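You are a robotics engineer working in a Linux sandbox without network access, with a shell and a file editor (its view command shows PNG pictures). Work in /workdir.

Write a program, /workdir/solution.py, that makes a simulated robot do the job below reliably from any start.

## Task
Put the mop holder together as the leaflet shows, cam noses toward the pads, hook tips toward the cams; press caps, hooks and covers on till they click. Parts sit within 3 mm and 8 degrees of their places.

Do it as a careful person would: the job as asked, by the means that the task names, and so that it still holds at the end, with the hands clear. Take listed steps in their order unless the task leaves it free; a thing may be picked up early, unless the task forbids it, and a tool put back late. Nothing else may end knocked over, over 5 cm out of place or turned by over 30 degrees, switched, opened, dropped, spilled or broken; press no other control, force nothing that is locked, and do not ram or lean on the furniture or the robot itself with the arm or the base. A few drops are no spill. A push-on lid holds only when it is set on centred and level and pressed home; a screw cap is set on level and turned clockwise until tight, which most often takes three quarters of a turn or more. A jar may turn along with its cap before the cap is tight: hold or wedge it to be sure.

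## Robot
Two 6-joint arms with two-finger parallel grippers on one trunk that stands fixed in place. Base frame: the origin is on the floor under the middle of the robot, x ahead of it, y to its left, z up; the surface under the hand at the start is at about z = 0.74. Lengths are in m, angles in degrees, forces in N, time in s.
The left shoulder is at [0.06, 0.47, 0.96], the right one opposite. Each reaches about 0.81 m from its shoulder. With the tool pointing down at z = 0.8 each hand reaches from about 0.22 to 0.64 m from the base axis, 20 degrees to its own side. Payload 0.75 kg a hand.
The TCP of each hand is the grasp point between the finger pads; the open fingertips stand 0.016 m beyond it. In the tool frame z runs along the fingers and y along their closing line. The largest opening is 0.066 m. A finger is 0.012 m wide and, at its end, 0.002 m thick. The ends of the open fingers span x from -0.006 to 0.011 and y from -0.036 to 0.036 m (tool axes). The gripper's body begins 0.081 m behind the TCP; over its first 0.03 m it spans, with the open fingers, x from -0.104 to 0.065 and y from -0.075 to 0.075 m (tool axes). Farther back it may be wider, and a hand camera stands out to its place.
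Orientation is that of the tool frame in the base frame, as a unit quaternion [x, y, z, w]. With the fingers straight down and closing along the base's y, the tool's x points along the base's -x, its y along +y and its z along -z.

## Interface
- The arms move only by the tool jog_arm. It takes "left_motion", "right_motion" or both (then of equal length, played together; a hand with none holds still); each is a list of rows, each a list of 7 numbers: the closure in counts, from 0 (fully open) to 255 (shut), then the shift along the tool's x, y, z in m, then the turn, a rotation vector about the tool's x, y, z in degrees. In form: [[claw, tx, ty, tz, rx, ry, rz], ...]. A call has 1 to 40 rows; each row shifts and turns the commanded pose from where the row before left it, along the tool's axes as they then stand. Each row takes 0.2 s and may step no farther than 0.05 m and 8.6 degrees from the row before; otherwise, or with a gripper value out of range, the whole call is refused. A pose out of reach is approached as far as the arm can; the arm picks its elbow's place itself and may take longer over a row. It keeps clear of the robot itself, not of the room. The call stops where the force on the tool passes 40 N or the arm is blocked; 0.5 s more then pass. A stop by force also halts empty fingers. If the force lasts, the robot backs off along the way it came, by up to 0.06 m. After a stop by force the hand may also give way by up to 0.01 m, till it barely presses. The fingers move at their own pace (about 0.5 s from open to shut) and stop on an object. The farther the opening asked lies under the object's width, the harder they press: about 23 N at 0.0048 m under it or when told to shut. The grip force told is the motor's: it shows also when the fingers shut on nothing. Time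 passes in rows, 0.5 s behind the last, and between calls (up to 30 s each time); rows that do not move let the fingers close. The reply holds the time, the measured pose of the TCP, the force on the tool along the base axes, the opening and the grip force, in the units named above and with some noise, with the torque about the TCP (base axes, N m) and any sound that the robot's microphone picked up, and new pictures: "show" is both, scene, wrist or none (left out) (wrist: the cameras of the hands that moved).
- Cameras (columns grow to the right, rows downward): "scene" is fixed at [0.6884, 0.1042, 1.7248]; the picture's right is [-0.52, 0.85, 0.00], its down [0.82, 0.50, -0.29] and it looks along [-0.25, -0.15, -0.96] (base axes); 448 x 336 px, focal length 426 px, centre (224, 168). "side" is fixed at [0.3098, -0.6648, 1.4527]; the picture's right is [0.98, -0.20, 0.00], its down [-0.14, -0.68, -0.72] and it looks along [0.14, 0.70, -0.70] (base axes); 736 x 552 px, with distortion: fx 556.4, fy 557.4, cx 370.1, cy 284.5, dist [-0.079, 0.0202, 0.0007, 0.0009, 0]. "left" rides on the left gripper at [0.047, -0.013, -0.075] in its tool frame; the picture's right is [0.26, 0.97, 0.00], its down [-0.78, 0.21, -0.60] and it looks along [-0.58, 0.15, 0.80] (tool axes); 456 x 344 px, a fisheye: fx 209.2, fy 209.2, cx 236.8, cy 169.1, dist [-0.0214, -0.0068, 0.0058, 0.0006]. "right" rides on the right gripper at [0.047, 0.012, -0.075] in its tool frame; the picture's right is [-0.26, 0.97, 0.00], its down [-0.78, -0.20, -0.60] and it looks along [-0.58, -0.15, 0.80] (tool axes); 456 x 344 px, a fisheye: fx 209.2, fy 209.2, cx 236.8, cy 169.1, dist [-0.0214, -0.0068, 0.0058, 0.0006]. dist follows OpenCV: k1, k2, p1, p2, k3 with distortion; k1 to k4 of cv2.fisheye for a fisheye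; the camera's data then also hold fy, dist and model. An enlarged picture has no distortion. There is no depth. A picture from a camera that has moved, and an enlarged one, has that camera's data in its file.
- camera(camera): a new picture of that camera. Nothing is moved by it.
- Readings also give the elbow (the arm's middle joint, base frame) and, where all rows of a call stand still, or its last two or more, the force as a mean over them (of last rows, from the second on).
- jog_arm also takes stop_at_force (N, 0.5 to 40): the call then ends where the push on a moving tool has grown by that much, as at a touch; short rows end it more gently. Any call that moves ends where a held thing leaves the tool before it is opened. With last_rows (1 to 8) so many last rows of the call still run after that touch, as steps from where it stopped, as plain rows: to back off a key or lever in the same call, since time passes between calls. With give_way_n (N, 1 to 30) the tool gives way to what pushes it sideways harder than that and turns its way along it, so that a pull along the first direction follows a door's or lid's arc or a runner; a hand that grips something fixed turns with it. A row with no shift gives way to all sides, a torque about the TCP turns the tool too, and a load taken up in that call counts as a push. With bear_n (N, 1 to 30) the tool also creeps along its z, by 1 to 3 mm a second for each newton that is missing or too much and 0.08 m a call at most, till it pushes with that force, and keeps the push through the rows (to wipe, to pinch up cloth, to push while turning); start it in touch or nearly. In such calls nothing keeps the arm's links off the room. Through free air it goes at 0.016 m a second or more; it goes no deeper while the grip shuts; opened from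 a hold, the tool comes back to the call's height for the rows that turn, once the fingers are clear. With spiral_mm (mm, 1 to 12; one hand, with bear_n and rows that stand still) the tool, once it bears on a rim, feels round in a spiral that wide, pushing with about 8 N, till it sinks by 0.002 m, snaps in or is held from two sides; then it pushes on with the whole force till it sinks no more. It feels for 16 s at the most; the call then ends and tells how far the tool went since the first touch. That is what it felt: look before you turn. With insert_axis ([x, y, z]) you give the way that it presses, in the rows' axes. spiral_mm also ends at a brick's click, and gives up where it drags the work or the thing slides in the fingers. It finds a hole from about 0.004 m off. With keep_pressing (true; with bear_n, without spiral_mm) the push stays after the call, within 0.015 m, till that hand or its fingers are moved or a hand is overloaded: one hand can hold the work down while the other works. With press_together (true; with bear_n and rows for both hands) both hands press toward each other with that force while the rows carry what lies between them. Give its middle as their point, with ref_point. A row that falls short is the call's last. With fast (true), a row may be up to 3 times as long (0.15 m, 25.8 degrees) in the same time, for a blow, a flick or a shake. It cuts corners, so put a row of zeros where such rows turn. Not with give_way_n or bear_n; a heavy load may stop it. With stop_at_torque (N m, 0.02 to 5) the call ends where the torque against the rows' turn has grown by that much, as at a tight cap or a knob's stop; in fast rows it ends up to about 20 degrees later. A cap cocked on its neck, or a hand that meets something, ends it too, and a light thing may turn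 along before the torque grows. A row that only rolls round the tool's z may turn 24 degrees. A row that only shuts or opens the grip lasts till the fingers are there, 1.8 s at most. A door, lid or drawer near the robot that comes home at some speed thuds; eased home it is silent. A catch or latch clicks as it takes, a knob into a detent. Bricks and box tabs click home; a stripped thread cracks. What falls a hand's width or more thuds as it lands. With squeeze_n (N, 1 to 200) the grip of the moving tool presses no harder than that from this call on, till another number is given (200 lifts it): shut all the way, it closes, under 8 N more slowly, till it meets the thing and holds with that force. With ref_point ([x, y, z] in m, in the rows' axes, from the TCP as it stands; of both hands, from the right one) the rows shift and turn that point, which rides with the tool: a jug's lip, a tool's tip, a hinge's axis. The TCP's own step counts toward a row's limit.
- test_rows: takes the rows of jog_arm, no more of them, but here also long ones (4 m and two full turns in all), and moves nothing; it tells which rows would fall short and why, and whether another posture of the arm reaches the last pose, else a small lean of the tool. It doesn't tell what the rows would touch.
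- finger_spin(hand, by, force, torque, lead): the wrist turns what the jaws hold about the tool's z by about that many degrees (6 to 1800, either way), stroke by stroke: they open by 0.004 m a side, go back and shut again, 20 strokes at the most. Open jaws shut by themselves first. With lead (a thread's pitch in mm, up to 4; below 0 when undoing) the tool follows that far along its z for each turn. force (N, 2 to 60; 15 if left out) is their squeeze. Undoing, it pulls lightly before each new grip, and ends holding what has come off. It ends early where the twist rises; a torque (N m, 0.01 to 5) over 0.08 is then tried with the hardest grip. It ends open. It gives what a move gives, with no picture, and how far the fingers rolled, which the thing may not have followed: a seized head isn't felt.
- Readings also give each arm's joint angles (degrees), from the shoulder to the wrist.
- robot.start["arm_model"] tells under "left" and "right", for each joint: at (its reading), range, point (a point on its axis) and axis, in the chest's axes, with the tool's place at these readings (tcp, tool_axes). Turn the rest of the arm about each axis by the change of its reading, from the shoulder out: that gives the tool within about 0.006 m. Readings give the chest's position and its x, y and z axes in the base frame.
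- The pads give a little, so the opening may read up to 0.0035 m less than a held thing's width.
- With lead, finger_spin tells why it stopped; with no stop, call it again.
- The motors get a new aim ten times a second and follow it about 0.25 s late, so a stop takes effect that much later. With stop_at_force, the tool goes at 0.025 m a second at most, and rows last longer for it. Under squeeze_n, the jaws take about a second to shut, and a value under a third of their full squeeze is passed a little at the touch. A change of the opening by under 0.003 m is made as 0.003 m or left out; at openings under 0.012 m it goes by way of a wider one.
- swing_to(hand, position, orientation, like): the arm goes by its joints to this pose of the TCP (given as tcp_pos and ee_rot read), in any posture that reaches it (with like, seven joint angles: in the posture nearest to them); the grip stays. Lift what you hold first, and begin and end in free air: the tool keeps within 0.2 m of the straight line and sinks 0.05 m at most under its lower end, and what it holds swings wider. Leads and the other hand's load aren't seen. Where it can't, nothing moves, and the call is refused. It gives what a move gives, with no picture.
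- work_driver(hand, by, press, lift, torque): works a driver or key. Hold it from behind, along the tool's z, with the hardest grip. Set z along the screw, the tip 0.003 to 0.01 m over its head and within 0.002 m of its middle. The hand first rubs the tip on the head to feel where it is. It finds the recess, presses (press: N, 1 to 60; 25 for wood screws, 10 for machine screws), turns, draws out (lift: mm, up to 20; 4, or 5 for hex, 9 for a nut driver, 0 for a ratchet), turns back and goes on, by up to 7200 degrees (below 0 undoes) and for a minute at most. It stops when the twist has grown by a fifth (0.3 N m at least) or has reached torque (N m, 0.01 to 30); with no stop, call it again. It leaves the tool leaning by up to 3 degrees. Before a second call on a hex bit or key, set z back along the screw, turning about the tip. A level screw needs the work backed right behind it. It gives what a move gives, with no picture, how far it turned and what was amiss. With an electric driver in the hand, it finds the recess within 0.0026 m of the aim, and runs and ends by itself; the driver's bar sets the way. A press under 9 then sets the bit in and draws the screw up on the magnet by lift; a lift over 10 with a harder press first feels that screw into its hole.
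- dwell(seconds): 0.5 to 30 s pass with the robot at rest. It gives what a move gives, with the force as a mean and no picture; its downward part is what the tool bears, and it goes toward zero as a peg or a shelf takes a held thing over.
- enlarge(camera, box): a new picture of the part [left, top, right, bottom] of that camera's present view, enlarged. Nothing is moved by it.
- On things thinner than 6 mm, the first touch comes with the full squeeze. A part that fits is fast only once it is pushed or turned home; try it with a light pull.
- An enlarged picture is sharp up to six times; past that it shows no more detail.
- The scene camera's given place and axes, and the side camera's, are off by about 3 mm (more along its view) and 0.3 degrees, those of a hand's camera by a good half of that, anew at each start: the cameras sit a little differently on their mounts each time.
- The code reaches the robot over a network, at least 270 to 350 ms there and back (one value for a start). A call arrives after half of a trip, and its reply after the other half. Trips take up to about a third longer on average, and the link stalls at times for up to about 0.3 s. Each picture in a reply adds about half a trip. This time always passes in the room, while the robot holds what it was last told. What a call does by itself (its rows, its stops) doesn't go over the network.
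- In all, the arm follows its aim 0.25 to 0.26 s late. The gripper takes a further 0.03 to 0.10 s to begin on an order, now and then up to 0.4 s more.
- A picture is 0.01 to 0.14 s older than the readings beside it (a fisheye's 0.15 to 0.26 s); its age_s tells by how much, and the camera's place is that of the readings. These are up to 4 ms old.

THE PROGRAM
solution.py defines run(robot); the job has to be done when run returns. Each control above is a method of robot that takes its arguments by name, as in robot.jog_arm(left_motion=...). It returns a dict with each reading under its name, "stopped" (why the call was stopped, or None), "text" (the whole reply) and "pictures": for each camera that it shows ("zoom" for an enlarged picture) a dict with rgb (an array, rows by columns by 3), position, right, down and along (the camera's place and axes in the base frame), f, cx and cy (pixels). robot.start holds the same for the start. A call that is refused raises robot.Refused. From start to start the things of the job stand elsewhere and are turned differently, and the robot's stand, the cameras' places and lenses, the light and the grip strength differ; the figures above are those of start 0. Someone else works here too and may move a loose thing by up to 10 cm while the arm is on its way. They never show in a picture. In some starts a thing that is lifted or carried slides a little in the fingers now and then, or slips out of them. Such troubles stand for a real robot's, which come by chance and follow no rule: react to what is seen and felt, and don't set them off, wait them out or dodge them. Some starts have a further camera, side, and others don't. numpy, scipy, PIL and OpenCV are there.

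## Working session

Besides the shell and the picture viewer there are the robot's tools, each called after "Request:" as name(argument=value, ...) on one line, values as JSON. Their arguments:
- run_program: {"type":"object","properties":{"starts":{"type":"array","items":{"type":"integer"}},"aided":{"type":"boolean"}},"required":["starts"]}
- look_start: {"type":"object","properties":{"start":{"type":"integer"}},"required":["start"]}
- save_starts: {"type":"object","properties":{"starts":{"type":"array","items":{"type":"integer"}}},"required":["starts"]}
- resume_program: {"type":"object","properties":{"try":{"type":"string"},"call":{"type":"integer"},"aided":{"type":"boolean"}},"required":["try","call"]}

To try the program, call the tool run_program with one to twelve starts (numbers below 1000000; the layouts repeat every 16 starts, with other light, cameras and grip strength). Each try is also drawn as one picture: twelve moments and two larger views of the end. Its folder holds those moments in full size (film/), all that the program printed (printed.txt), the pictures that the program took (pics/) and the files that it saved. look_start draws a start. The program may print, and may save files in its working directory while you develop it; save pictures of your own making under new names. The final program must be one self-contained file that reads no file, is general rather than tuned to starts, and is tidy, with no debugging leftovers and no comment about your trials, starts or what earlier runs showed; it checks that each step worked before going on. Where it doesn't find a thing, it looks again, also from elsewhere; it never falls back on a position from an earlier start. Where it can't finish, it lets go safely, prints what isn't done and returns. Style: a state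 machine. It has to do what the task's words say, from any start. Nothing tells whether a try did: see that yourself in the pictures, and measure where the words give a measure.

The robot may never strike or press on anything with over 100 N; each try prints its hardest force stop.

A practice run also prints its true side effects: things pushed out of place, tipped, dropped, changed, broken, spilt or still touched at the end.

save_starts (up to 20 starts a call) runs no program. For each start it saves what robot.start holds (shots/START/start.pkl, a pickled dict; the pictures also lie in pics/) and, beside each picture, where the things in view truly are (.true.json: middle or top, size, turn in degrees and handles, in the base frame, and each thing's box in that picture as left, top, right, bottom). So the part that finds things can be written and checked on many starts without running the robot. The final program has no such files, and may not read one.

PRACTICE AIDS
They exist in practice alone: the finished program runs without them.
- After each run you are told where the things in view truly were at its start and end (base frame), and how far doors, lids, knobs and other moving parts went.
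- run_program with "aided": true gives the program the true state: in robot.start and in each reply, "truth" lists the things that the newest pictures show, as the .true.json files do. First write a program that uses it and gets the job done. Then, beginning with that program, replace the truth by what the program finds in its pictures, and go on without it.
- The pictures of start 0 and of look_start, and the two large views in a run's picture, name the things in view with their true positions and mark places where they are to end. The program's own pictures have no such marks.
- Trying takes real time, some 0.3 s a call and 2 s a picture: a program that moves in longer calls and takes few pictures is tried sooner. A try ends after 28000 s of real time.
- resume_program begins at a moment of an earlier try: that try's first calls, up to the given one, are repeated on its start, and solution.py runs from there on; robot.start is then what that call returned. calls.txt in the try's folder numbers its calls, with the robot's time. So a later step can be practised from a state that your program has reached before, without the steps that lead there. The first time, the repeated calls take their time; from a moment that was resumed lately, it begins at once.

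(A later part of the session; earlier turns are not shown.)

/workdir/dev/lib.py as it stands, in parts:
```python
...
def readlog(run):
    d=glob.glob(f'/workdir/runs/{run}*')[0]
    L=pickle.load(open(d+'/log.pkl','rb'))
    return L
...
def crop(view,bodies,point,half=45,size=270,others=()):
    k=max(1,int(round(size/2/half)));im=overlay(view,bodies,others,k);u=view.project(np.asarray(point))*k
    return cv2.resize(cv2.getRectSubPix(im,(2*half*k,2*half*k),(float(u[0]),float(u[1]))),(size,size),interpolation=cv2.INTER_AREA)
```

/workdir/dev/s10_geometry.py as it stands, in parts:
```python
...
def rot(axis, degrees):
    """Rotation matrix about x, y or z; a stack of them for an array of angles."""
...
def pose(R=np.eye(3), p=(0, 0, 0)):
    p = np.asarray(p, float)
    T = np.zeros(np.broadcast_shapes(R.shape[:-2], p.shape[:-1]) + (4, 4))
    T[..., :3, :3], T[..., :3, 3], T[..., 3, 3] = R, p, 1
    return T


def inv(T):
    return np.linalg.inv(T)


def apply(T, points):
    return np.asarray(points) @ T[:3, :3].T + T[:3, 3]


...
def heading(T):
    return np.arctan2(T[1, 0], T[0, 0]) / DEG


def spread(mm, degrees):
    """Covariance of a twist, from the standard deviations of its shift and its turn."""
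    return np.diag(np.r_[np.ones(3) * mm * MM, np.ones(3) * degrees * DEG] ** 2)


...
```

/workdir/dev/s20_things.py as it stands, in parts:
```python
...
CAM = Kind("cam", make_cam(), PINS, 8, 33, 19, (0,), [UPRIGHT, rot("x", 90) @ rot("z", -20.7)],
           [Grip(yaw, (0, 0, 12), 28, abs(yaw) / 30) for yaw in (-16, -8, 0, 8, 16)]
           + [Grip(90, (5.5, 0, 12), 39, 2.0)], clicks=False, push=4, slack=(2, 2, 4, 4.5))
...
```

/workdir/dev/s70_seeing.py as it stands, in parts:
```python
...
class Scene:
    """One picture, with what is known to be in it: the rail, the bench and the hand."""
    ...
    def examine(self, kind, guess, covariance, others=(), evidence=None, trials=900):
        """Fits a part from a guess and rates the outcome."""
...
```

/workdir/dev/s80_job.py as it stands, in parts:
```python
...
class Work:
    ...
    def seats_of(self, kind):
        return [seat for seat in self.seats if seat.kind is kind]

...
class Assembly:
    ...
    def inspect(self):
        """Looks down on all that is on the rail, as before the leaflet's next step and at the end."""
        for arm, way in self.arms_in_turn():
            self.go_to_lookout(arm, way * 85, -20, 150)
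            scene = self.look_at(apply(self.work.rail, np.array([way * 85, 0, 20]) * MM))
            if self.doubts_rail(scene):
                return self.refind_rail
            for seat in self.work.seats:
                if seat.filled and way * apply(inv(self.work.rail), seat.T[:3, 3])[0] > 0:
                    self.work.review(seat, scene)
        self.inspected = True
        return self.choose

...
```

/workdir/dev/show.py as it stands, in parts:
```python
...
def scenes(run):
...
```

```bash
cd /workdir/dev && OMP_NUM_THREADS=1 python3 n5.py "[(85,20,150),(85,20,130)]"
```

```text
(85, 20, 150)
   12 [46, -10] l lean25 c 0.6 ang 19 z 207 fing0.00 oth0.00 hook0.00 | r lean 0 c 0.0 ang 12 z 225 fing0.00 oth0.00 hook0.00
    9 [46, 4] l lean 0 c 0.0 ang 12 z 226 fing0.00 oth0.00 hook0.00 | r lean15 c 0.2 ang 17 z 214 fing0.00 oth0.00 hook0.00
    0 [52, -5] l lean25 c 0.5 ang 20 z 205 fing0.00 oth0.00 hook0.00 | r lean 5 c 0.1 ang 14 z 222 fing0.00 oth0.00 hook0.00
   15 [52, -1] l lean15 c 0.3 ang 17 z 214 fing0.00 oth0.00 hook0.00 | r lean15 c 0.2 ang 17 z 213 fing0.00 oth0.00 hook0.00
    6 [52, 4] l lean10 c 0.1 ang 16 z 218 fing0.00 oth0.00 hook0.00 | r lean25 c 0.5 ang 20 z 204 fing0.00 oth0.00 hook0.00
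    3 [52, 9] l lean 0 c 0.0 ang 12 z 226 fing0.00 oth0.00 hook0.00 | r lean35 c 1.0 ang 22 z 193 fing0.00 oth0.00 hook0.01
    2 [56, -5] l lean35 c 1.1 ang 23 z 192 fing0.00 oth0.00 hook0.03 | r lean20 c 0.3 ang 19 z 207 fing0.00 oth0.00 hook0.00
(85, 20, 130)
   12 [46, -10] l lean25 c 0.5 ang 21 z 187 fing0.00 oth0.00 hook0.00 | r lean 0 c 0.0 ang 14 z 205 fing0.00 oth0.01 hook0.00
    9 [46, 4] l lean 0 c 0.0 ang 13 z 206 fing0.02 oth0.00 hook0.00 | r lean15 c 0.2 ang 18 z 194 fing0.00 oth0.00 hook0.00
    0 [52, -5] l lean25 c 0.5 ang 22 z 185 fing0.00 oth0.00 hook0.01 | r lean 5 c 0.0 ang 15 z 202 fing0.00 oth0.00 hook0.00
   15 [52, -1] l lean15 c 0.2 ang 19 z 194 fing0.00 oth0.00 hook0.00 | r lean15 c 0.2 ang 19 z 193 fing0.00 oth0.00 hook0.00
    6 [52, 4] l lean10 c 0.1 ang 17 z 198 fing0.00 oth0.00 hook0.00 | r lean20 c 0.5 ang 20 z 189 fing0.00 oth0.00 hook0.00
    3 [52, 9] l lean 0 c 0.0 ang 14 z 206 fing0.02 oth0.00 hook0.00 | r lean30 c 0.9 ang 23 z 179 fing0.00 oth0.00 hook0.01
    2 [56, -5] l lean35 c 1.0 ang 26 z 172 fing0.00 oth0.00 hook0.06 | r lean15 c 0.3 ang 19 z 192 fing0.00 oth0.00 hook0.00
```

```bash
cd /workdir && sed -i 's/self.go_to_lookout(arm, way \* 85, -20, 150)/self.go_to_lookout(arm, way * 85, 20, 150)/' dev/s80_job.py && grep -n "way \* 85" dev/s80_job.py && sed -n 60,186p dev/s20_things.py && cat dev/build.sh dev/final.sh
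```

```text
624:            self.go_to_lookout(arm, x + way * 85, 40, 22, 95)
686:            self.go_to_lookout(arm, way * 85, 20, 150)
687:            scene = self.look_at(apply(self.work.rail, np.array([way * 85, 0, 20]) * MM))

def make_pad():
    sizes = (9, 32.7, 0.3), (12, 35.8, 3.4), (12, 35.8, 27.2), (10.4, 34.2, 28)
    ribs = block(BLACK, 12.9, 30, 11, 25.5)
    return Shape(Solid(BLACK, *[rectangle(*size) for size in sizes]), ribs)


def make_cap():
    rings = [circle(*size) for size in ((20.9, 0.2), (20.9, 11.6), (11, 13.3), (1, 14))]
    return Shape(Solid(GREEN, *rings, hole=rod(GREEN, [(6.6, 0.2), (6.6, 9)])))


def make_hook():
    peg = Solid(BLUE, rectangle(5, 5, 0), rectangle(7.8, 7.8, 3), rectangle(7.8, 7.8, 11))
    return Shape(peg, block(BLUE, 11.5, 11.7, 11, 13), block(BLUE, 11.3, 7.8, 13, 54.2),
                 block(BLUE, 11.4, 19.6, 54.2, 60.7, 0, 5.9))


def make_cover():
    return Shape(block(RED, 24.5, 57, 0.1, 14.9, hole=block(RED, 17, 49, 0.1, 11)))


RAIL, BENCH, FLOOR = make_rail(), make_bench(), Shape(block(BEIGE, 6000, 6000, -10, 0))


def finger_shape(gap):
    """The tapering ends of both fingers, in the tool's frame."""
    half = gap / MM / 2
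    return Shape(*[Solid(BLACK, rectangle(35.8, 18.1, -30, -1.6, s * (half + 13.65)),
                         rectangle(10.1, 1.5, 16, 2, s * (half + 0.75))) for s in (-1, 1)])


def palm_shape(gap):
    """The rest of the hand but for its camera: knuckles, slide, wrist and the housing at its back."""
    knuckle = (42, -81, -6), (56, -45, -3), (56, -37, -3), (40, -29, -2)
    solids = [Solid(BLACK, *[rectangle(width, 22, z, x, s * (gap / MM / 2 + 16))
                             for width, z, x in knuckle]) for s in (-1, 1)]
    housing = (22, -138, -76), (58, -113, -89), (8, -91, -103)
    solids.append(Solid(BLACK, *[rectangle(width, 44, z, x) for width, z, x in housing]))
    return Shape(*solids, block(BLACK, 70, 150, -113, -81, -6), block(BLACK, 66, 56, -225, -113, -3),
                 block(BLACK, 40, 30, -135, -113, -52))


def camera_shape(side):
    y = 14.5 if side == "right" else -14.5
    return Shape(Solid(BLACK, rectangle(6, 18, -71.5, 54, y), rectangle(24, 22, -83, 53, y),
                       rectangle(8, 18, -95, 52, y)))


PINCH = np.array([2, 0, 14]) * MM   # where the fingertips bear on a thing, in the tool's frame
TIPS = np.array([2, 0, 16]) * MM    # the end of the shut fingers


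@dataclass
class Grip:
    """A way to pinch a part; at yaw 0 the fingers close along its y."""
    yaw: float
    point: tuple
    width: float
    cost: float = 0.0
    tilts: tuple = (0, 180)   # least and greatest lean of the tool from the part's axis
    overhang: float = 0.0     # how far the part juts out above the fingers


@dataclass(eq=False)
class Kind:
    name: str
    shape: Shape
    places: list        # of its seats on the rail
    level: float        # of its foot when it is seated
    entry: float        # how far above that it first meets the rail
    guided: float       # and from where on its seat surely guides it
    turns: tuple        # turns about its axis that leave it the same
    rests: list         # how it can lie on a flat top
    grips: list
    clicks: bool
    push: float         # the hardest push, in N, to give it while it is between the fingers
    slack: tuple = (2.5, 4, 8, 12)           # mm sideways and upward, degrees of tilt and turn on its seat
    grasps: np.ndarray = field(init=False)   # tool poses in the part's frame
    widths: np.ndarray = field(init=False)   # between the shut fingers
    spans: np.ndarray = field(init=False)    # that the open fingers have to pass
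    costs: np.ndarray = field(init=False)

    def __post_init__(self):
        found = []
        for grip, flip, tilt in itertools.product(self.grips, (0, 180), range(-175, 181, 5)):
            if grip.tilts[0] <= abs(tilt) <= grip.tilts[1]:
                R = rot("z", grip.yaw + flip) @ rot("y", 180 - tilt)
                found.append((pose(R, np.array(grip.point) * MM - R @ PINCH), grip.width * MM,
                              (grip.width + 2 * grip.overhang) * MM, grip.cost))
        self.grasps, self.widths, self.spans, self.costs = (np.array(column) for column in zip(*found))

    def lying(self, R, centre, level):
        """Its pose when it is turned by R, has its centre over this point and stands on this level."""
        turned = self.shape.points @ R.T
        return pose(R, [*(centre[:2] - (R @ self.shape.centre)[:2]), level - turned[:, 2].min()])


UPRIGHT, UPSIDE_DOWN = np.eye(3), rot("x", 180)

CAM = Kind("cam", make_cam(), PINS, 8, 33, 19, (0,), [UPRIGHT, rot("x", 90) @ rot("z", -20.7)],
           [Grip(yaw, (0, 0, 12), 28, abs(yaw) / 30) for yaw in (-16, -8, 0, 8, 16)]
           + [Grip(90, (5.5, 0, 12), 39, 2.0)], clicks=False, push=4, slack=(2, 2, 4, 4.5))
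PAD = Kind("pad", make_pad(), POCKETS, 8, 10, 3.5, (0, 180),
           [UPRIGHT, rot("y", 90), rot("x", 90), UPSIDE_DOWN],
           [Grip(0, (0, 0, 17.5), 36)]
           + [Grip(90, (0, y, z), 12, 0.5 + abs(y) / 12 + (z - 17.5) / 4)
              for y, z in ((0, 17.5), (-8, 18.5), (8, 18.5), (-11.5, 21), (11.5, 21))],
           clicks=False, push=4, slack=(1.8, 2, 4, 3))
CAP = Kind("cap", make_cap(), PINS, 32.6, 8.5, 3.5, tuple(range(0, 360, 15)),
           [UPRIGHT, rot("x", 90), UPSIDE_DOWN],
           [Grip(yaw, (0, 0, z), 21, cost)
            for yaw in range(0, 180, 15) for z, cost in ((5.5, 0.0), (7, 0.4))],
           clicks=True, push=19)
HOOK = Kind("hook", make_hook(), SOCKETS, 5, 11, 4.5, (0,),
            [rot("y", 90), rot("y", -90), rot("x", 92.3), rot("x", -76.7)],
            [Grip(90, (0, 0, z), 12, abs(z - 34) / 20) for z in (26, 34, 44)]
            + [Grip(0, (0, 0, z), 8, 1.5, (tilt, 180 - tilt), overhang=12) for z, tilt in ((24, 45), (28, 55))],
            clicks=True, push=29)
COVER = Kind("cover", make_cover(), BOSSES, 8, 9.4, 3.5, (0, 180),
             [UPRIGHT, rot("y", 90), UPSIDE_DOWN],
             [Grip(90, (0, y, z), 25, abs(y) / 12 + (z - 6) / 6)
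              for y in (-16, -8, 0, 8, 16) for z in (6, 8.5)]
             + [Grip(0, (0, 0, 7.5), 58, 1.0)], clicks=True, push=9)

KINDS = (CAM, PAD, CAP, HOOK, COVER)
LEAFLET_STEPS = ((CAM, PAD), (CAP,), (HOOK, COVER))
cd /workdir/dev; cat s[0-9]*_*.py $1 rec.py > ../solution.py; python3 -m py_compile ../solution.py; python3 -m pyflakes ../solution.py 2>/dev/null
cd /workdir/dev; cat s[0-9]*_*.py | grep -v '^ *trace(' > ../solution.py; python3 -m py_compile ../solution.py; awk 'length>120' ../solution.py; grep -n "trace" ../solution.py
```

```bash
cd /workdir && sh dev/build.sh n2.py && wc -l solution.py
```

```text
(no output)
```

Request:
run_program(starts=[354,355,358,361,352,364], aided=true)

```text
start 354: the program ran to its end; ended at 2568 s after 1628 calls; force stops 0; side effects: none; picture: runs/038_start354/film.png
truly, at the start (base frame, m): grip cam middle [0.494, 0.343, 0.761], turned 153.0 degrees; grip pad middle [0.64, -0.01, 0.763], turned 28.0 degrees; grip cam middle [0.506, 0.184, 0.761], turned -55.0 degrees; grip pad middle [0.381, -0.259, 0.763], turned 55.0 degrees; grip cam middle [0.669, 0.243, 0.761], turned 121.0 degrees; grip pad middle [0.551, -0.29, 0.763], turned 95.0 degrees; cam cap middle [0.592, 0.21, 0.756], turned -29.0 degrees; cam cap middle [0.608, 0.357, 0.756], turned 41.0 degrees; cam cap middle [0.441, 0.305, 0.756], turned -122.0 degrees; tool hook middle [0.47, -0.235, 0.782], turned -90.0 degrees; tool hook middle [0.47, -0.295, 0.782], turned -90.0 degrees; tool hook middle [0.47, -0.355, 0.782], turned -90.0 degrees; screw cover middle [0.689, 0.18, 0.756], turned 78.0 degrees; screw cover middle [0.439, -0.126, 0.756], turned 119.0 degrees; mop holder work board middle [0.535, -0.055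, 0.751], turned -90.0 degrees; holder rail middle [0.565, -0.055, 0.769], turned -90.0 degrees
truly, at the end (base frame, m): grip cam middle [0.58, -0.139, 0.769], turned -91.0 degrees; grip pad middle [0.578, 0.013, 0.771], turned 90.0 degrees; grip cam middle [0.581, -0.039, 0.769], turned -87.0 degrees; grip pad middle [0.578, -0.087, 0.771], turned 90.0 degrees; grip cam middle [0.58, 0.061, 0.769], turned -93.0 degrees; grip pad middle [0.578, -0.187, 0.771], turned 90.0 degrees; cam cap middle [0.58, -0.134, 0.789], turned -75.0 degrees; cam cap middle [0.58, 0.066, 0.789], turned -92.0 degrees; cam cap middle [0.58, -0.034, 0.789], turned -161.0 degrees; tool hook middle [0.539, 0.066, 0.785], turned -89.0 degrees; tool hook middle [0.539, -0.034, 0.785], turned -91.0 degrees; tool hook middle [0.539, -0.134, 0.785], turned -91.0 degrees; screw cover middle [0.564, -0.221, 0.765], turned 90.0 degrees; screw cover middle [0.564, 0.113, 0.765], turned 90.0 degrees; glass spray bottle middle [0.386, 0.655, 0.816], turned -78.0 degrees; folded blue t-shirt middle [0.48, -0.61, 0.771], turned -89.0 degrees

start 355: the program ran to its end; ended at 2565 s after 1622 calls; force stops 0; side effects: none; picture: runs/038_start355/film.png
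truly, at the start (base frame, m): grip cam middle [0.543, 0.337, 0.761], turned 152.0 degrees; grip pad middle [0.595, -0.009, 0.763], turned 72.0 degrees; grip cam middle [0.621, 0.419, 0.761], turned -23.0 degrees; grip pad middle [0.374, -0.041, 0.763], turned -161.0 degrees; grip cam middle [0.629, 0.354, 0.761], turned -140.0 degrees; grip pad middle [0.617, -0.214, 0.763], turned 21.0 degrees; cam cap middle [0.485, 0.432, 0.756], turned 77.0 degrees; cam cap middle [0.48, 0.336, 0.756], turned -85.0 degrees; cam cap middle [0.375, 0.472, 0.756], turned -89.0 degrees; tool hook middle [0.42, -0.085, 0.782], turned -90.0 degrees; tool hook middle [0.42, -0.145, 0.782], turned -90.0 degrees; tool hook middle [0.42, -0.205, 0.782], turned -90.0 degrees; screw cover middle [0.329, 0.185, 0.756], turned 46.0 degrees; screw cover middle [0.319, -0.003, 0.756], turned 15.0 degrees; mop holder work board middle [0.485, 0.095, 0.751], turned -90.0 degrees; holder rail middle [0.515, 0.095, 0.769], turned -90.0 degrees
truly, at the end (base frame, m): grip cam middle [0.529, 0.112, 0.769], turned -91.0 degrees; grip pad middle [0.526, 0.064, 0.771], turned 90.0 degrees; grip cam middle [0.529, 0.011, 0.769], turned -86.0 degrees; grip pad middle [0.527, 0.164, 0.771], turned -90.0 degrees; grip cam middle [0.528, 0.211, 0.769], turned -91.0 degrees; grip pad middle [0.526, -0.036, 0.771], turned 90.0 degrees; cam cap middle [0.529, 0.117, 0.789], turned 48.0 degrees; cam cap middle [0.529, 0.017, 0.789], turned -70.0 degrees; cam cap middle [0.529, 0.217, 0.789], turned -43.0 degrees; tool hook middle [0.488, 0.117, 0.785], turned -89.0 degrees; tool hook middle [0.488, 0.217, 0.785], turned -90.0 degrees; tool hook middle [0.488, 0.017, 0.785], turned -90.0 degrees; screw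 cover middle [0.513, 0.264, 0.765], turned 90.0 degrees; screw cover middle [0.513, -0.07, 0.765], turned 89.0 degrees; folded blue t-shirt middle [0.43, -0.46, 0.771], turned -89.0 degrees; security tag middle [0.345, -0.608, 0.751], turned -65.0 degrees

start 358: the program ran to its end; ended at 2696 s after 1663 calls; force stops 0; side effects: none; picture: runs/038_start358/film.png
truly, at the start (base frame, m): grip cam middle [0.496, 0.382, 0.761], turned 70.0 degrees; grip pad middle [0.372, -0.049, 0.763], turned 157.0 degrees; grip cam middle [0.593, 0.346, 0.761], turned 112.0 degrees; grip pad middle [0.344, -0.143, 0.763], turned -179.0 degrees; grip cam middle [0.615, 0.447, 0.761], turned -170.0 degrees; grip pad middle [0.595, -0.166, 0.763], turned 82.0 degrees; cam cap middle [0.57, 0.291, 0.756], turned 36.0 degrees; cam cap middle [0.47, 0.445, 0.756], turned -83.0 degrees; cam cap middle [0.613, 0.213, 0.756], turned 92.0 degrees; tool hook middle [0.42, -0.135, 0.782], turned -90.0 degrees; tool hook middle [0.42, -0.195, 0.782], turned -90.0 degrees; tool hook middle [0.42, -0.255, 0.782], turned -90.0 degrees; screw cover middle [0.386, 0.25, 0.756], turned 77.0 degrees; screw cover middle [0.319, 0.065, 0.756], turned 12.0 degrees; mop holder work board middle [0.485, 0.045, 0.751], turned -90.0 degrees; holder rail middle [0.515, 0.045, 0.769], turned -90.0 degrees
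truly, at the end (base frame, m): grip cam middle [0.529, -0.039, 0.769], turned -93.0 degrees; grip pad middle [0.528, 0.014, 0.771], turned 90.0 degrees; grip cam middle [0.53, 0.061, 0.769], turned -86.0 degrees; grip pad middle [0.528, 0.114, 0.771], turned -90.0 degrees; grip cam middle [0.531, 0.161, 0.769], turned -92.0 degrees; grip pad middle [0.528, -0.087, 0.771], turned 90.0 degrees; cam cap middle [0.53, 0.066, 0.789], turned 20.0 degrees; cam cap middle [0.53, 0.166, 0.789], turned -65.0 degrees; cam cap middle [0.53, -0.034, 0.789], turned 105.0 degrees; tool hook middle [0.489, 0.066, 0.785], turned -90.0 degrees; tool hook middle [0.489, -0.034, 0.785], turned -91.0 degrees; tool hook middle [0.489, 0.166, 0.785], turned -89.0 degrees; screw cover middle [0.514, 0.213, 0.765], turned 90.0 degrees; screw cover middle [0.514, -0.121, 0.765], turned 90.0 degrees; folded blue t-shirt middle [0.43, -0.51, 0.771], turned -89.0 degrees; folded blue t-shirt middle [0.44, -0.506, 0.75], turned -91.0 degrees

start 361: the program ran to its end; ended at 1998 s after 1268 calls; force stops 0; side effects: none; picture: runs/038_start361/film.png
truly, at the start (base frame, m): grip cam middle [0.567, 0.411, 0.761], turned 126.0 degrees; grip pad middle [0.412, -0.362, 0.763], turned 85.0 degrees; grip cam middle [0.5, 0.447, 0.761], turned 177.0 degrees; grip pad middle [0.325, -0.189, 0.763], turned -147.0 degrees; grip cam middle [0.544, 0.352, 0.761], turned 177.0 degrees; grip pad middle [0.324, -0.14, 0.763], turned 68.0 degrees; cam cap middle [0.404, 0.427, 0.756], turned -175.0 degrees; cam cap middle [0.4, 0.285, 0.756], turned -113.0 degrees; cam cap middle [0.29, 0.25, 0.756], turned -141.0 degrees; tool hook middle [0.37, -0.135, 0.782], turned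 -90.0 degrees; tool hook middle [0.37, -0.195, 0.782], turned -90.0 degrees; tool hook middle [0.37, -0.255, 0.782], turned -90.0 degrees; screw cover middle [0.351, 0.203, 0.756], turned 27.0 degrees; screw cover middle [0.563, -0.164, 0.756], turned -117.0 degrees; mop holder work board middle [0.435, 0.045, 0.751], turned -90.0 degrees; holder rail middle [0.465, 0.045, 0.769], turned -90.0 degrees
truly, at the end (base frame, m): grip cam middle [0.48, 0.061, 0.769], turned -93.0 degrees; grip pad middle [0.479, 0.013, 0.771], turned -90.0 degrees; grip cam middle [0.481, 0.161, 0.769], turned -91.0 degrees; grip pad middle [0.479, -0.086, 0.771], turned -90.0 degrees; grip cam middle [0.481, -0.039, 0.769], turned -94.0 degrees; grip pad middle [0.479, 0.113, 0.771], turned 91.0 degrees; cam cap middle [0.48, 0.166, 0.789], turned -142.0 degrees; cam cap middle [0.481, -0.034, 0.789], turned -82.0 degrees; cam cap middle [0.481, 0.066, 0.789], turned -98.0 degrees; tool hook middle [0.439, 0.166, 0.785], turned -90.0 degrees; tool hook middle [0.44, -0.034, 0.785], turned -90.0 degrees; tool hook middle [0.44, 0.066, 0.785], turned -90.0 degrees; screw cover middle [0.464, 0.213, 0.765], turned -90.0 degrees; screw cover middle [0.465, -0.121, 0.765], turned -89.0 degrees; folded blue t-shirt middle [0.38, -0.51, 0.771], turned -89.0 degrees; folded blue t-shirt middle [0.39, -0.505, 0.75], turned -91.0 degrees

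start 352: the program ran to its end; ended at 2707 s after 1646 calls; force stops 0; side effects: none; picture: runs/038_start352/film.png
truly, at the start (base frame, m): grip cam middle [0.485, 0.183, 0.761], turned -45.0 degrees; grip pad middle [0.59, -0.184, 0.763], turned -173.0 degrees; grip cam middle [0.401, 0.224, 0.761], turned -130.0 degrees; grip pad middle [0.596, -0.283, 0.763], turned 92.0 degrees; grip cam middle [0.467, 0.245, 0.761], turned 149.0 degrees; grip pad middle [0.407, -0.172, 0.763], turned 36.0 degrees; cam cap middle [0.557, 0.243, 0.756], turned -50.0 degrees; cam cap middle [0.62, 0.232, 0.756], turned -45.0 degrees; cam cap middle [0.587, 0.059, 0.756], turned -146.0 degrees; tool hook middle [0.42, -0.235, 0.782], turned -90.0 degrees; tool hook middle [0.42, -0.295, 0.782], turned -90.0 degrees; tool hook middle [0.42, -0.355, 0.782], turned -90.0 degrees; screw cover middle [0.379, 0.32, 0.756], turned 97.0 degrees; screw cover middle [0.369, -0.245, 0.756], turned 12.0 degrees; mop holder work board middle [0.485, -0.055, 0.751], turned -90.0 degrees; holder rail middle [0.515, -0.055, 0.769], turned -90.0 degrees
truly, at the end (base frame, m): grip cam middle [0.531, -0.139, 0.769], turned -88.0 degrees; grip pad middle [0.528, -0.087, 0.771], turned -90.0 degrees; grip cam middle [0.529, -0.039, 0.769], turned -91.0 degrees; grip pad middle [0.528, -0.187, 0.771], turned 90.0 degrees; grip cam middle [0.531, 0.061, 0.769], turned -88.0 degrees; grip pad middle [0.528, 0.014, 0.771], turned 90.0 degrees; cam cap middle [0.53, -0.134, 0.789], turned -105.0 degrees; cam cap middle [0.53, -0.034, 0.789], turned -88.0 degrees; cam cap middle [0.53, 0.066, 0.789], turned -164.0 degrees; tool hook middle [0.489, -0.134, 0.785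], turned -90.0 degrees; tool hook middle [0.489, -0.034, 0.785], turned -90.0 degrees; tool hook middle [0.489, 0.066, 0.785], turned -90.0 degrees; screw cover middle [0.514, 0.113, 0.765], turned -90.0 degrees; screw cover middle [0.514, -0.221, 0.765], turned 90.0 degrees; glass spray bottle middle [0.336, 0.655, 0.816], turned -78.0 degrees; folded blue t-shirt middle [0.43, -0.61, 0.771], turned -89.0 degrees

start 364: the program ran to its end; ended at 2040 s after 1261 calls; force stops 0; side effects: none; picture: runs/038_start364/film.png
truly, at the start (base frame, m): grip cam middle [0.563, 0.237, 0.761], turned 75.0 degrees; grip pad middle [0.408, -0.518, 0.763], turned -110.0 degrees; grip cam middle [0.44, 0.22, 0.761], turned 152.0 degrees; grip pad middle [0.546, -0.265, 0.763], turned -23.0 degrees; grip cam middle [0.541, 0.151, 0.761], turned -21.0 degrees; grip pad middle [0.421, -0.394, 0.763], turned 68.0 degrees; cam cap middle [0.35, 0.287, 0.756], turned 144.0 degrees; cam cap middle [0.417, 0.16, 0.756], turned -45.0 degrees; cam cap middle [0.27, 0.092, 0.756], turned 129.0 degrees; tool hook middle [0.37, -0.285, 0.782], turned -90.0 degrees; tool hook middle [0.37, -0.345, 0.782], turned -90.0 degrees; tool hook middle [0.37, -0.405, 0.782], turned -90.0 degrees; screw cover middle [0.314, 0.214, 0.756], turned 58.0 degrees; screw cover middle [0.578, -0.052, 0.756], turned -15.0 degrees; mop holder work board middle [0.435, -0.105, 0.751], turned -90.0 degrees; holder rail middle [0.465, -0.105, 0.769], turned -90.0 degrees
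truly, at the end (base frame, m): grip cam middle [0.48, 0.01, 0.769], turned -90.0 degrees; grip pad middle [0.478, -0.237, 0.771], turned -90.0 degrees; grip cam middle [0.481, -0.09, 0.769], turned -94.0 degrees; grip pad middle [0.479, -0.038, 0.771], turned 90.0 degrees; grip cam middle [0.48, -0.19, 0.769], turned -94.0 degrees; grip pad middle [0.478, -0.138, 0.771], turned 90.0 degrees; cam cap middle [0.48, -0.084, 0.789], turned 27.0 degrees; cam cap middle [0.481, -0.184, 0.789], turned -101.0 degrees; cam cap middle [0.48, 0.016, 0.789], turned -156.0 degrees; tool hook middle [0.439, 0.016, 0.785], turned -90.0 degrees; tool hook middle [0.439, -0.085, 0.785], turned -90.0 degrees; tool hook middle [0.44, -0.185, 0.785], turned -90.0 degrees; screw cover middle [0.464, 0.063, 0.765], turned 90.0 degrees; screw cover middle [0.465, -0.271, 0.765], turned -90.0 degrees; glass spray bottle middle [0.286, 0.605, 0.816], turned -78.0 degrees; short divider middle [0.379, 0.644, 0.765], turned -90.0 degrees
```

```bash
cd /workdir && python3 dev/n4.py 038; cat runs/038_*/printed.txt; for s in 354 355 358 361 352 364; do echo $s $(grep -c NUDGE runs/038_start$s/trace.txt) $(grep -c "DROP away" runs/038_start$s/trace.txt) $(grep -c "DROP revealed" runs/038_start$s/trace.txt) $(grep -c "REFIND\|RECOVER\|STOPPED" runs/038_start$s/trace.txt); done; python3 dev/n4.py 038 v | grep "revealed\|!\|runs"
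```

```text
reviews 432 turn err rms 0.8 max 7.2 min o,s,v [0.7  0.8  0.55] max misfit [1.1 1.  1.7] rival when straight 0.05
[[ 0.76  0.95  0.6   0.4   0.1   0.3  26.1  -0.01 30.  ]
 [ 0.71  0.86  0.6   0.6   0.2   0.6   1.4   0.    8.6 ]
 [ 0.73  0.87  0.6   0.6   0.2   0.6   1.7  -0.01  8.6 ]
 [ 0.78  0.94  0.65  0.3   0.4   0.3   1.5  -0.02  4.8 ]]
354 20 6 2 0
355 26 6 2 0
358 27 6 2 0
361 18 6 2 0
352 26 6 2 1
364 15 6 2 0
/workdir/runs/038_start352
revealed 14 22 18
revealed 76 76 104
  !1304 2113s REFIND_RAIL 
/workdir/runs/038_start354
revealed -27 31 11
revealed 45 -45 91
/workdir/runs/038_start355
revealed -14 15
  !1108 1727s MAKE_ROOM 
revealed 82 66 45
/workdir/runs/038_start358
revealed 30 28 -6
revealed -71 45 29
/workdir/runs/038_start361
revealed 12 -11 -26
revealed -50 -49 57
/workdir/runs/038_start364
revealed -11 10 18
revealed 64 -48 22
```

```bash
cd /workdir && grep -n -B3 "TRUE turn 8.6\|TRUE turn -8.6" runs/038_*/trace.txt | cut -c1-200 | head -40; awk '$1>=1030 && $1<=1180' runs/038_start355/trace.txt | grep -v " stroke \| fix \| ease " | cut -c1-200
```

```text
runs/038_start354/trace.txt-861- 998 1523s     review kind=cam o0.80 s0.94 v0.62 misfit=[0.6 0.2 0.5 0.3] rival=0.02
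runs/038_start354/trace.txt-862- 998 1523s       TRUE turn -0.7
runs/038_start354/trace.txt-863- 998 1523s     review kind=cam o0.71 s0.86 v0.60 misfit=[0.6 0.2 0.6 1.4] rival=0.00
runs/038_start354/trace.txt:864: 998 1523s       TRUE turn 8.6
--
runs/038_start354/trace.txt-890-1032 1581s     review kind=cam o0.81 s0.98 v0.65 misfit=[0.7 0.2 0.6 0.3] rival=0.00
runs/038_start354/trace.txt-891-1032 1581s       TRUE turn -0.7
runs/038_start354/trace.txt-892-1032 1581s     review kind=cam o0.73 s0.87 v0.60 misfit=[0.6 0.2 0.6 1.7] rival=-0.01
runs/038_start354/trace.txt:893:1032 1581s       TRUE turn 8.6
--
runs/038_start358/trace.txt-1141-1318 2091s       fix cha=[-0.3 0.1 -0.4 -0.1 0.1 0.0]
runs/038_start358/trace.txt-1142-1318 2091s     review kind=cam o0.79 s0.96 v0.63 misfit=[0.6 0.4 0.2 7.7] rival=0.02
runs/038_start358/trace.txt-1143-1318 2091s     BAD SEAT kind=cam
runs/038_start358/trace.txt:1144:1318 2091s       TRUE turn 8.6
1033 1605s INSPECT 
1037 1609s     review kind=cam o0.80 s1.00 v0.60 misfit=[0.4 0.8 0.2 4.8] rival=0.02
1037 1609s     BAD SEAT kind=cam
1037 1609s       TRUE turn -5.3
1043 1624s CHOOSE 
1043 1624s NUDGE 
1043 1624s     plan nudge turn=4.75 cost=0.02 arm=left point=[-4.7 -33.4 10.3] push=[-0.9 0.4 0.0] up=[0.0 0.0 -1.0]
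1058 1650s     at at=[-0.8 0.1 -1.4]
1067 1661s INSPECT 
1070 1664s     review kind=cam o0.80 s0.98 v0.60 misfit=[0.4 0.7 0.2 2.2] rival=0.01
1070 1664s       TRUE turn -3.3
1076 1679s CHOOSE 
1076 1679s NUDGE 
1076 1679s     plan nudge turn=-14.96 cost=3.79 arm=right point=[-5.4 -33.1 10.9] push=[-0.3 0.9 0.1] up=[-0.5 -0.0 -0.9]
1088 1695s     at at=[-0.2 -0.4 5.0]
1098 1706s INSPECT 
1102 1711s     review kind=cam o0.86 s1.00 v0.66 misfit=[0.4 0.4 0.4 0.3] rival=0.01
1102 1711s       TRUE turn -0.3
1108 1727s     review kind=cam o0.80 s0.98 v0.60 misfit=[0.4 0.7 0.2 2.6] rival=0.01
1108 1727s       TRUE turn -3.3
1108 1727s CHOOSE 
1108 1727s MAKE_ROOM 
1108 1727s SEARCH 
1112 1733s     saw parts=[]
1115 1738s     saw parts=[]
1120 1748s     saw parts=[('cam', -15, 18, 21)]
1120 1748s CHOOSE 
1120 1748s NUDGE 
1120 1748s     plan nudge turn=-13.73 cost=0.08 arm=left point=[8.0 33.6 9.9] push=[0.6 -0.8 -0.2] up=[-0.1 0.1 -1.0]
1134 1774s     at at=[0.2 0.2 2.6]
1144 1785s INSPECT 
1147 1789s     review kind=cam o0.80 s0.98 v0.61 misfit=[0.3 0.7 0.3 2.4] rival=-0.00
1147 1789s       TRUE turn -3.3
1147 1789s     review kind=cam o0.80 s1.00 v0.62 misfit=[0.6 0.2 0.4 5.4] rival=-0.01
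1147 1789s     BAD SEAT kind=cam
1147 1789s       TRUE turn -5.3
1153 1805s     review kind=cam o0.84 s0.96 v0.67 misfit=[0.3 0.3 0.4 0.3] rival=0.02
1153 1805s       TRUE turn -0.3
1153 1805s CHOOSE 
1153 1805s NUDGE 
1153 1805s     plan nudge turn=5.37 cost=0.12 arm=left point=[-5.9 -34.8 7.2] push=[-1.0 0.1 0.1] up=[-0.1 0.1 -1.0]
1167 1831s     at at=[-0.4 0.1 -1.4]
1175 1841s INSPECT 
1179 1845s     review kind=cam o0.81 s0.98 v0.59 misfit=[0.4 0.7 0.3 2.5] rival=0.01
1179 1845s       TRUE turn -3.3
1179 1845s     review kind=cam o0.79 s0.97 v0.59 misfit=[0.4 0.8 0.2 1.2] rival=0.00
1179 1845s       TRUE turn 1.7
```

```bash
cd /workdir/dev && cat snap.py rec.py; sed -n 60,207p s30_view.py
```

```text
from lib import *
import io,base64,zlib
def restore(text):
    class Un(pickle.Unpickler):
        def persistent_load(s,p): return globals()[p[1]] if p[0]=='global' else None
    return Un(io.BytesIO(zlib.decompress(base64.b64decode(text)))).load()
def snaps(run,state=None): return [(e['call'],restore(e['text'])[0]) for e in readlog(run) if e['tag']=='snap' and state in(None,e['state'])]


# ---- development recorder ----
import pickle as _pickle, time as _time, traceback as _tb
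_LOG = []
_STATE = dict(call=0, pic=0, clock=0.0, truth=None)
def note(tag, **kw):
    import copy
    _LOG.append(dict(tag=tag, call=_STATE['call'], **copy.deepcopy(kw)))
class _Recorder:
    def __init__(s, robot):
        s._r = robot; s.start = robot.start; s.Refused = robot.Refused
        _LOG.append(dict(tag='start', call=0, r=s._strip(robot.start)))
    def _strip(s, r):
        o = {k: v for k, v in r.items() if k != 'pictures'}
        o['pictures'] = {c: {a: (b if a != 'rgb' else cv2.imencode('.png', np.ascontiguousarray(b))[1]) for a, b in p.items()} for c, p in (r.get('pictures') or {}).items()}
        return o
    def __getattr__(s, name):
        f = getattr(s._r, name)
        def g(**kw):
            r = f(**kw); _STATE['call'] += 1; _STATE['clock'] = r.get('clock', _STATE['clock'])
            if r.get('stopped') or r.get('heard'): say('    HEARD %s STOP %s' % (r.get('heard'), r.get('stopped')))
            if r.get('truth'): _STATE['truth'] = r['truth']
            _LOG.append(dict(tag='call', call=_STATE['call'], name=name, kw=kw, r=s._strip(r)))
            return r
        return g
_run = run
def run(robot):
    try: _run(_Recorder(robot))
    except Exception: _tb.print_exc(); print(_tb.format_exc())
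    finally: _pickle.dump(_LOG, open('log.pkl', 'wb'))
_OUT = []
def _fmt(k, v):
    if k in ('change', 'error'): return '%s=[%s]' % (k[:3], ' '.join('%.1f' % x for x in v * np.repeat([1000, 1 / DEG], 3)))
    if k in ('gap', 'width', 'depth', 'height'): return '%s=%.1f' % (k, v * 1000)
    if k == 'seen': return 'o%.2f s%.2f v%.2f' % (v.overlap, v.support, v.shown)
    if isinstance(v, np.ndarray): return '%s=[%s]' % (k, ' '.join('%.1f' % x for x in v.ravel()))
    if isinstance(v, float): return '%s=%.2f' % (k, v)
    return '%s=%s' % (k, v)
def say(text):
    with open('trace.txt', 'a') as f: f.write('%4d %4.0fs %s\n' % (_STATE['call'], _STATE['clock'], text))
def trace(tag, scene=None, **kw):
    say('    ' + tag + ' ' + ' '.join(_fmt(k, v) for k, v in kw.items()))
    if scene is not None and kw.get('seen') is not None:
        note('seen', what=tag, kind=kw['seen'].kind.name, T=kw['seen'].T)
if 'Assembly' in globals():
    _step = Assembly.step
    def _step2(s, state):
        extra = ''
        if state.__name__ == 'approach':
            p = s.plan; H0 = s.part.T @ p.grasp; H = p.goal @ p.grasp
            tl = lambda H: np.degrees(np.arctan2(-H[2, 0], -H[2, 2]))
            extra = '%s at %s -> %s %s c%.1f w%.0f tilt %.0f>%.0f q%s' % (s.part.kind.name, (apply(inv(s.work.rail), s.part.centre) * 1000).round(), '%.0f' % (apply(inv(s.work.rail), s.seat.T[:3, 3])[0] * 1000) + ('' if p.final else ' STOPOVER'), p.arm.side, p.cost, p.width * 1000, tl(H0), tl(H), p.arm.calibration.joints(H).round())
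        say(state.__name__.upper() + ' ' + extra)
        return _step(s, state)
    Assembly.step = _step2
    _look_at = Assembly.look_at
    def _look2(s, *a, **k):
        h0 = s.arm.hand; d = s.arm.calibration.doubt(s.arm.joints)
        sc = _look_at(s, *a, **k)
        note('look', side=s.arm.side, joints=s.arm.joints, hand0=h0, doubt=d, hand=s.arm.hand, mount=s.arm.mount, white=s.arm.white, gap=s.arm.gap, rail=s.work.rail, held=s.held, kind=s.part and s.part.kind.name,
             loose=[(p.kind.name, p.T) for p in s.work.loose], seated=[(p.kind.name, p.T) for p in s.work.seats if p.filled])
        say('      fix ' + _fmt('change', to_twist(inv(h0) @ s.arm.hand))) if np.abs(h0 - s.arm.hand).max() > 0 else None
        return sc
    Assembly.look_at = _look2
import io as _io, base64 as _b64, zlib as _zlib
def _snapshot(job, state):
    class P(_pickle.Pickler):
        def persistent_id(s, o):
            if isinstance(o, Kind): return ('global', o.name.upper())
            if isinstance(o, type) and globals().get(o.__name__) is o and o.__name__ != 'Rotation': return ('global', o.__name__)
            if o is job.robot: return ('robot', None)
            if isinstance(o, np.ndarray) and o.size > 20000: return ('none', None)
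    f = _io.BytesIO(); P(f).dump((job, state)); return _b64.b64encode(_zlib.compress(f.getvalue())).decode()
def _restore(text, robot):
    class Un(_pickle.Unpickler):
        def persistent_load(s, p): return globals()[p[1]] if p[0] == 'global' else robot if p[0] == 'robot' else None
    return Un(_io.BytesIO(_zlib.decompress(_b64.b64decode(text)))).load()
if 'Assembly' in globals():
    def _step3(s, state):
        _LOG.append(dict(tag='snap', call=_STATE['call'], state=state.__name__, text=_snapshot(s, state.__name__)))
        return _step2(s, state)
    Assembly.step = _step3
        return [int(round(value)) for value in (*(middle - half), *(middle + half))]

    def scale_at(self, point):
        """Pixels per metre at a point."""
        return self.focal[0] / np.linalg.norm(point - self.T[:3, 3])


def sample(image, pixels):
    grid = np.ascontiguousarray(pixels, np.float32)
    return cv2.remap(image, grid, None, cv2.INTER_LINEAR, borderMode=cv2.BORDER_REPLICATE)


def tint(rgb):
    """Colour as (brightness, redness, blueness), scaled so that shading counts for little."""
    total = rgb.sum(-1) + 45
    red, green, blue = np.moveaxis(rgb, -1, 0)
    return np.stack([0.16 * np.log(total), (red - green) / total, (blue - green) / total], -1)


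@dataclass
class EdgePoints:
    local: np.ndarray     # in the shape's frame
    pixels: np.ndarray
    normals: np.ndarray   # across the edge, in the picture
    before: np.ndarray    # expected tints on its two sides
    after: np.ndarray


def visible_edges(view, shape, T, others, spacing=4.0):
    """Points on those edges of a shape that the view should show."""
    eye = apply(inv(T), view.T[:3, 3])
    a, b, left, right = np.moveaxis(shape.edges, 1, 0)
    outline = np.sum((eye - a) * left, 1) * np.sum((eye - a) * right, 1) < 0
    keep = outline | (np.sum(left * right, 1) < 0.8)
    a, b = a[keep], b[keep]
    length = np.linalg.norm(view.project(apply(T, a)) - view.project(apply(T, b)), axis=1)
    total = np.r_[0, np.cumsum(np.clip(length, 1e-3, 1500))]
    along = np.interp(np.arange(spacing / 2, total[-1], spacing), total, np.arange(len(total)))
    edge = along.astype(int)
    local = a[edge] + (b - a)[edge] * (along % 1)[:, None]
    pixels = view.project(apply(T, local))
    shown = view.shows(pixels, 5)
    local, pixels, edge = local[shown], pixels[shown], edge[shown]
    tangents = unit(view.project(apply(T, local + 1e-4 * unit(b - a)[edge])) - pixels)
    normals = tangents[:, ::-1] * (1, -1)
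    sight = apply(T, local) - view.T[:3, 3]
    rays = np.vstack([unit(sight)] + [view.rays(pixels + s * normals) for s in (-1.5, 1.5)])
    depth, colour, _ = cast([(shape, T)] + others, view.T[:3, 3], rays)
    _, before, after = np.split(tint(colour), 3)
    in_front = depth.reshape(3, -1) - np.linalg.norm(sight, axis=1)
    keep = (in_front[0] > -1.0 * MM) & (in_front.min(0) > -8 * MM)
    keep &= np.nan_to_num(np.linalg.norm(after - before, axis=1)) > 0.02
    return EdgePoints(local[keep], pixels[keep], normals[keep], before[keep], after[keep])


def contrast(view, edges, pixels):
    """How well the picture shows each edge point's expected step at pixels[point, trial]: 0 to 1."""
    across = 2.0 * edges.normals[:, None]
    before, after = (tint(sample(view.smooth, pixels + s * across)) for s in (-1, 1))
    expected = (edges.after - edges.before)[:, None]
    step = np.sum((after - before) * expected, -1) / np.sum(expected ** 2, -1)
    hue_error = sum(np.sum((seen - meant[:, None])[..., 1:] ** 2, -1)
                    for seen, meant in ((before, edges.before), (after, edges.after)))
    allowed = 0.12 ** 2 + 0.3 * np.sum(edges.before[:, 1:] ** 2 + edges.after[:, 1:] ** 2, 1)
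    return np.clip(step / 0.7, 0, 1) / (1 + (hue_error / allowed[:, None]) ** 2)


def edge_candidates(view, edges, reach):
    """The strongest steps across each edge point: their offsets in pixels and their quality."""
    offsets = np.arange(-reach - 1, reach + 1.1, 0.5)
    line = edges.pixels[:, None] + offsets[:, None] * edges.normals[:, None]
    tangent = (edges.normals[:, ::-1] * (1, -1))[:, None]
    profile = sum(sample(view.smooth, line + s * tangent) for s in (-1.3, 0, 1.3)) / 3
    slope = np.linalg.norm(profile[:, 2:] - profile[:, :-2], axis=-1)
    left, middle, right = slope[:, :-2], slope[:, 1:-1], slope[:, 2:]
    peak = (middle >= left) & (middle > right)
    exact = offsets[2:-2] + 0.25 * (right - left) / np.maximum(2 * middle - left - right, 1e-6)
    quality = peak * contrast(view, edges, line[:, 2:-2]) * middle / (middle + 3)
    best = np.argsort(-quality, 1)[:, :3]
    return np.take_along_axis(exact * peak, best, 1), np.take_along_axis(quality, best, 1)


def pixel_jacobian(view, T, local):
    """Pixel motion of points per unit of each twist component of their shape: [point, 2, 6]."""
    base = view.project(apply(T, local))
    moved = [view.project(apply(T @ from_twist(step), local)) for step in np.eye(6) * 1e-6]
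    return (np.stack(moved, -1) - base[..., None]) / 1e-6


def search_pose(view, edges, T, covariance, trials):
    """The twist, within the covariance, that lays the edges best on the picture's."""
    pick = slice(None, None, 1 + len(edges.local) // 220)
    edges = EdgePoints(*(values[pick] for values in vars(edges).values()))
    root = np.linalg.cholesky(covariance)
    motion = pixel_jacobian(view, T, edges.local) @ root
    random = np.random.default_rng(0)
    seeds = np.zeros((1, 6))
    for width, count in ((1.2, trials), (0.35, trials // 3), (0.15, trials // 4), (0.06, 200)):
        tried = seeds[np.arange(count) % len(seeds)] + width * random.normal(size=(count, 6))
        tried = np.vstack([seeds, tried])
        pixels = edges.pixels[:, None] + np.swapaxes(motion @ tried.T, 1, 2)
        score = contrast(view, edges, pixels).mean(0) - 0.002 * np.sum(tried ** 2, 1)
        seeds = tried[np.argsort(-score)[:8]]
    return root @ seeds[0]


@dataclass
class Fit:
    T: np.ndarray
    information: np.ndarray   # of a twist in the shape's frame, from the picture alone
    pull: np.ndarray          # information times the twist that the picture alone would still add
    support: float            # share of the expected edge points that were found
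    count: int


def fit_shape(view, shape, guess, covariance, others, attached=(), trials=900):
    """Fits the pose of a shape to the picture, starting from a guess with this covariance.

    others are bodies that stay put; attached ones (posed as at the guess) move with the shape.
    """
    def edges_at(T):
        along = [(body, T @ inv(guess) @ at) for body, at in attached]
        return visible_edges(view, shape, T, list(others) + along)

    nothing = Fit(guess, np.zeros((6, 6)), np.zeros(6), 0.0, 0)
    T, prior = guess, np.linalg.inv(covariance)
    edges = edges_at(T)
    if len(edges.local) < 12:
        return nothing
    T = T @ from_twist(search_pose(view, edges, T, covariance, trials))
    for widths in ((4.0, 3.0, 2.0), (2.0, 1.4, 1.0), (1.0, 0.8, 0.8)):
        edges = edges_at(T)
        if len(edges.local) < 12:
            return nothing
        offsets, quality = edge_candidates(view, edges, 2 * widths[0] + 1)
        J = np.einsum("pi,pij->pj", edges.normals, pixel_jacobian(view, T, edges.local))
        so_far, step = to_twist(inv(guess) @ T), np.zeros(6)
        rows = np.arange(len(J))
        for width in np.repeat(widths, 2):
            weights = quality * np.exp(-0.5 * ((offsets - (J @ step)[:, None]) / width) ** 2)
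            best = weights.argmax(1)
            weight, offset = weights[rows, best], offsets[rows, best]
            information = J.T @ (weight[:, None] * J)
            step = np.linalg.solve(information + prior, J.T @ (weight * offset) - prior @ so_far)
        T = T @ from_twist(step)
    found = weight > 0.12
    pull = J.T @ (weight * (offset - J @ step))
    return Fit(T, information, pull, found.mean(), int(found.sum()))
```

```bash
cd /workdir/dev && cat > n6.py <<'E'
from show import *
def cam_reviews(run):
    L=readlog(run);S=scenes(run);out=[];tr={}
    for e in L:
        if e['tag']=='call' and e['r'].get('truth'): tr[e['call']]=e['r']['truth']
    for c,e in S.items():
        for k,T,what in e['seen']:
            if k is CAM and what=='review':
                w=Work(e['rail']); seat=min(w.seats_of(CAM),key=lambda s:np.linalg.norm((s.T-T)[:3,3]))
                others=[b for b in e['sb'] if not(b[0] is CAM.shape and np.linalg.norm((b[1]-seat.T)[:3,3])<0.01)]
                home=[b[1] for b in e['sb'] if b[0] is CAM.shape and np.linalg.norm((b[1]-seat.T)[:3,3])<0.01][0]
                th=tr.get(c); true=None
                if th:
                    th=th['things'] if isinstance(th,dict) else th
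                    for x in th:
                        if x['name']=='grip cam' and np.linalg.norm(np.array(x['centre'][:2])-seat.T[:2,3])<0.03: true=(x['yaw']-heading(home)+180)%360-180
                seat.T=home
                out.append((c,e,seat,others,true,T))
    return out
if __name__=='__main__':
    for c,e,seat,others,true,T in cam_reviews(sys.argv[1]):
        if c==int(sys.argv[2]) and abs(true)>4:
            sc=Scene(e['view'],e['rail'],e['rail'],e['hb'],True); ims=[]
            for t in (0,-8,8):
                s=sc.examine(CAM,seat.T@pose(rot('z',t)),spread((0.5,0.5,1),(1,1,6)),others)
                print(t,true,heading(inv(seat.T)@s.T),s.overlap,s.support,s.shown,s.merit)
                ims.append(crop(e['view'],[(CAM.shape,s.T)],apply(s.T,CAM.shape.centre),60,420,others))
            cv2.imwrite('/tmp/a.png',np.hstack(ims)[...,::-1])
E
OMP_NUM_THREADS=1 python3 n6.py 038_start354 998
```

```text
0 8.610756180668034 1.3549430324482568 0.7071240105540897 0.8636363636363636 0.6044657097288676 1.2900586198044885
-8 8.610756180668034 -7.326737970205475 0.6815789473684211 0.8974358974358975 0.6172638436482085 1.2846128569984219
8 8.610756180668034 8.728752147692743 0.7164948453608248 0.9230769230769231 0.6034214618973561 1.3288886723736253
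```

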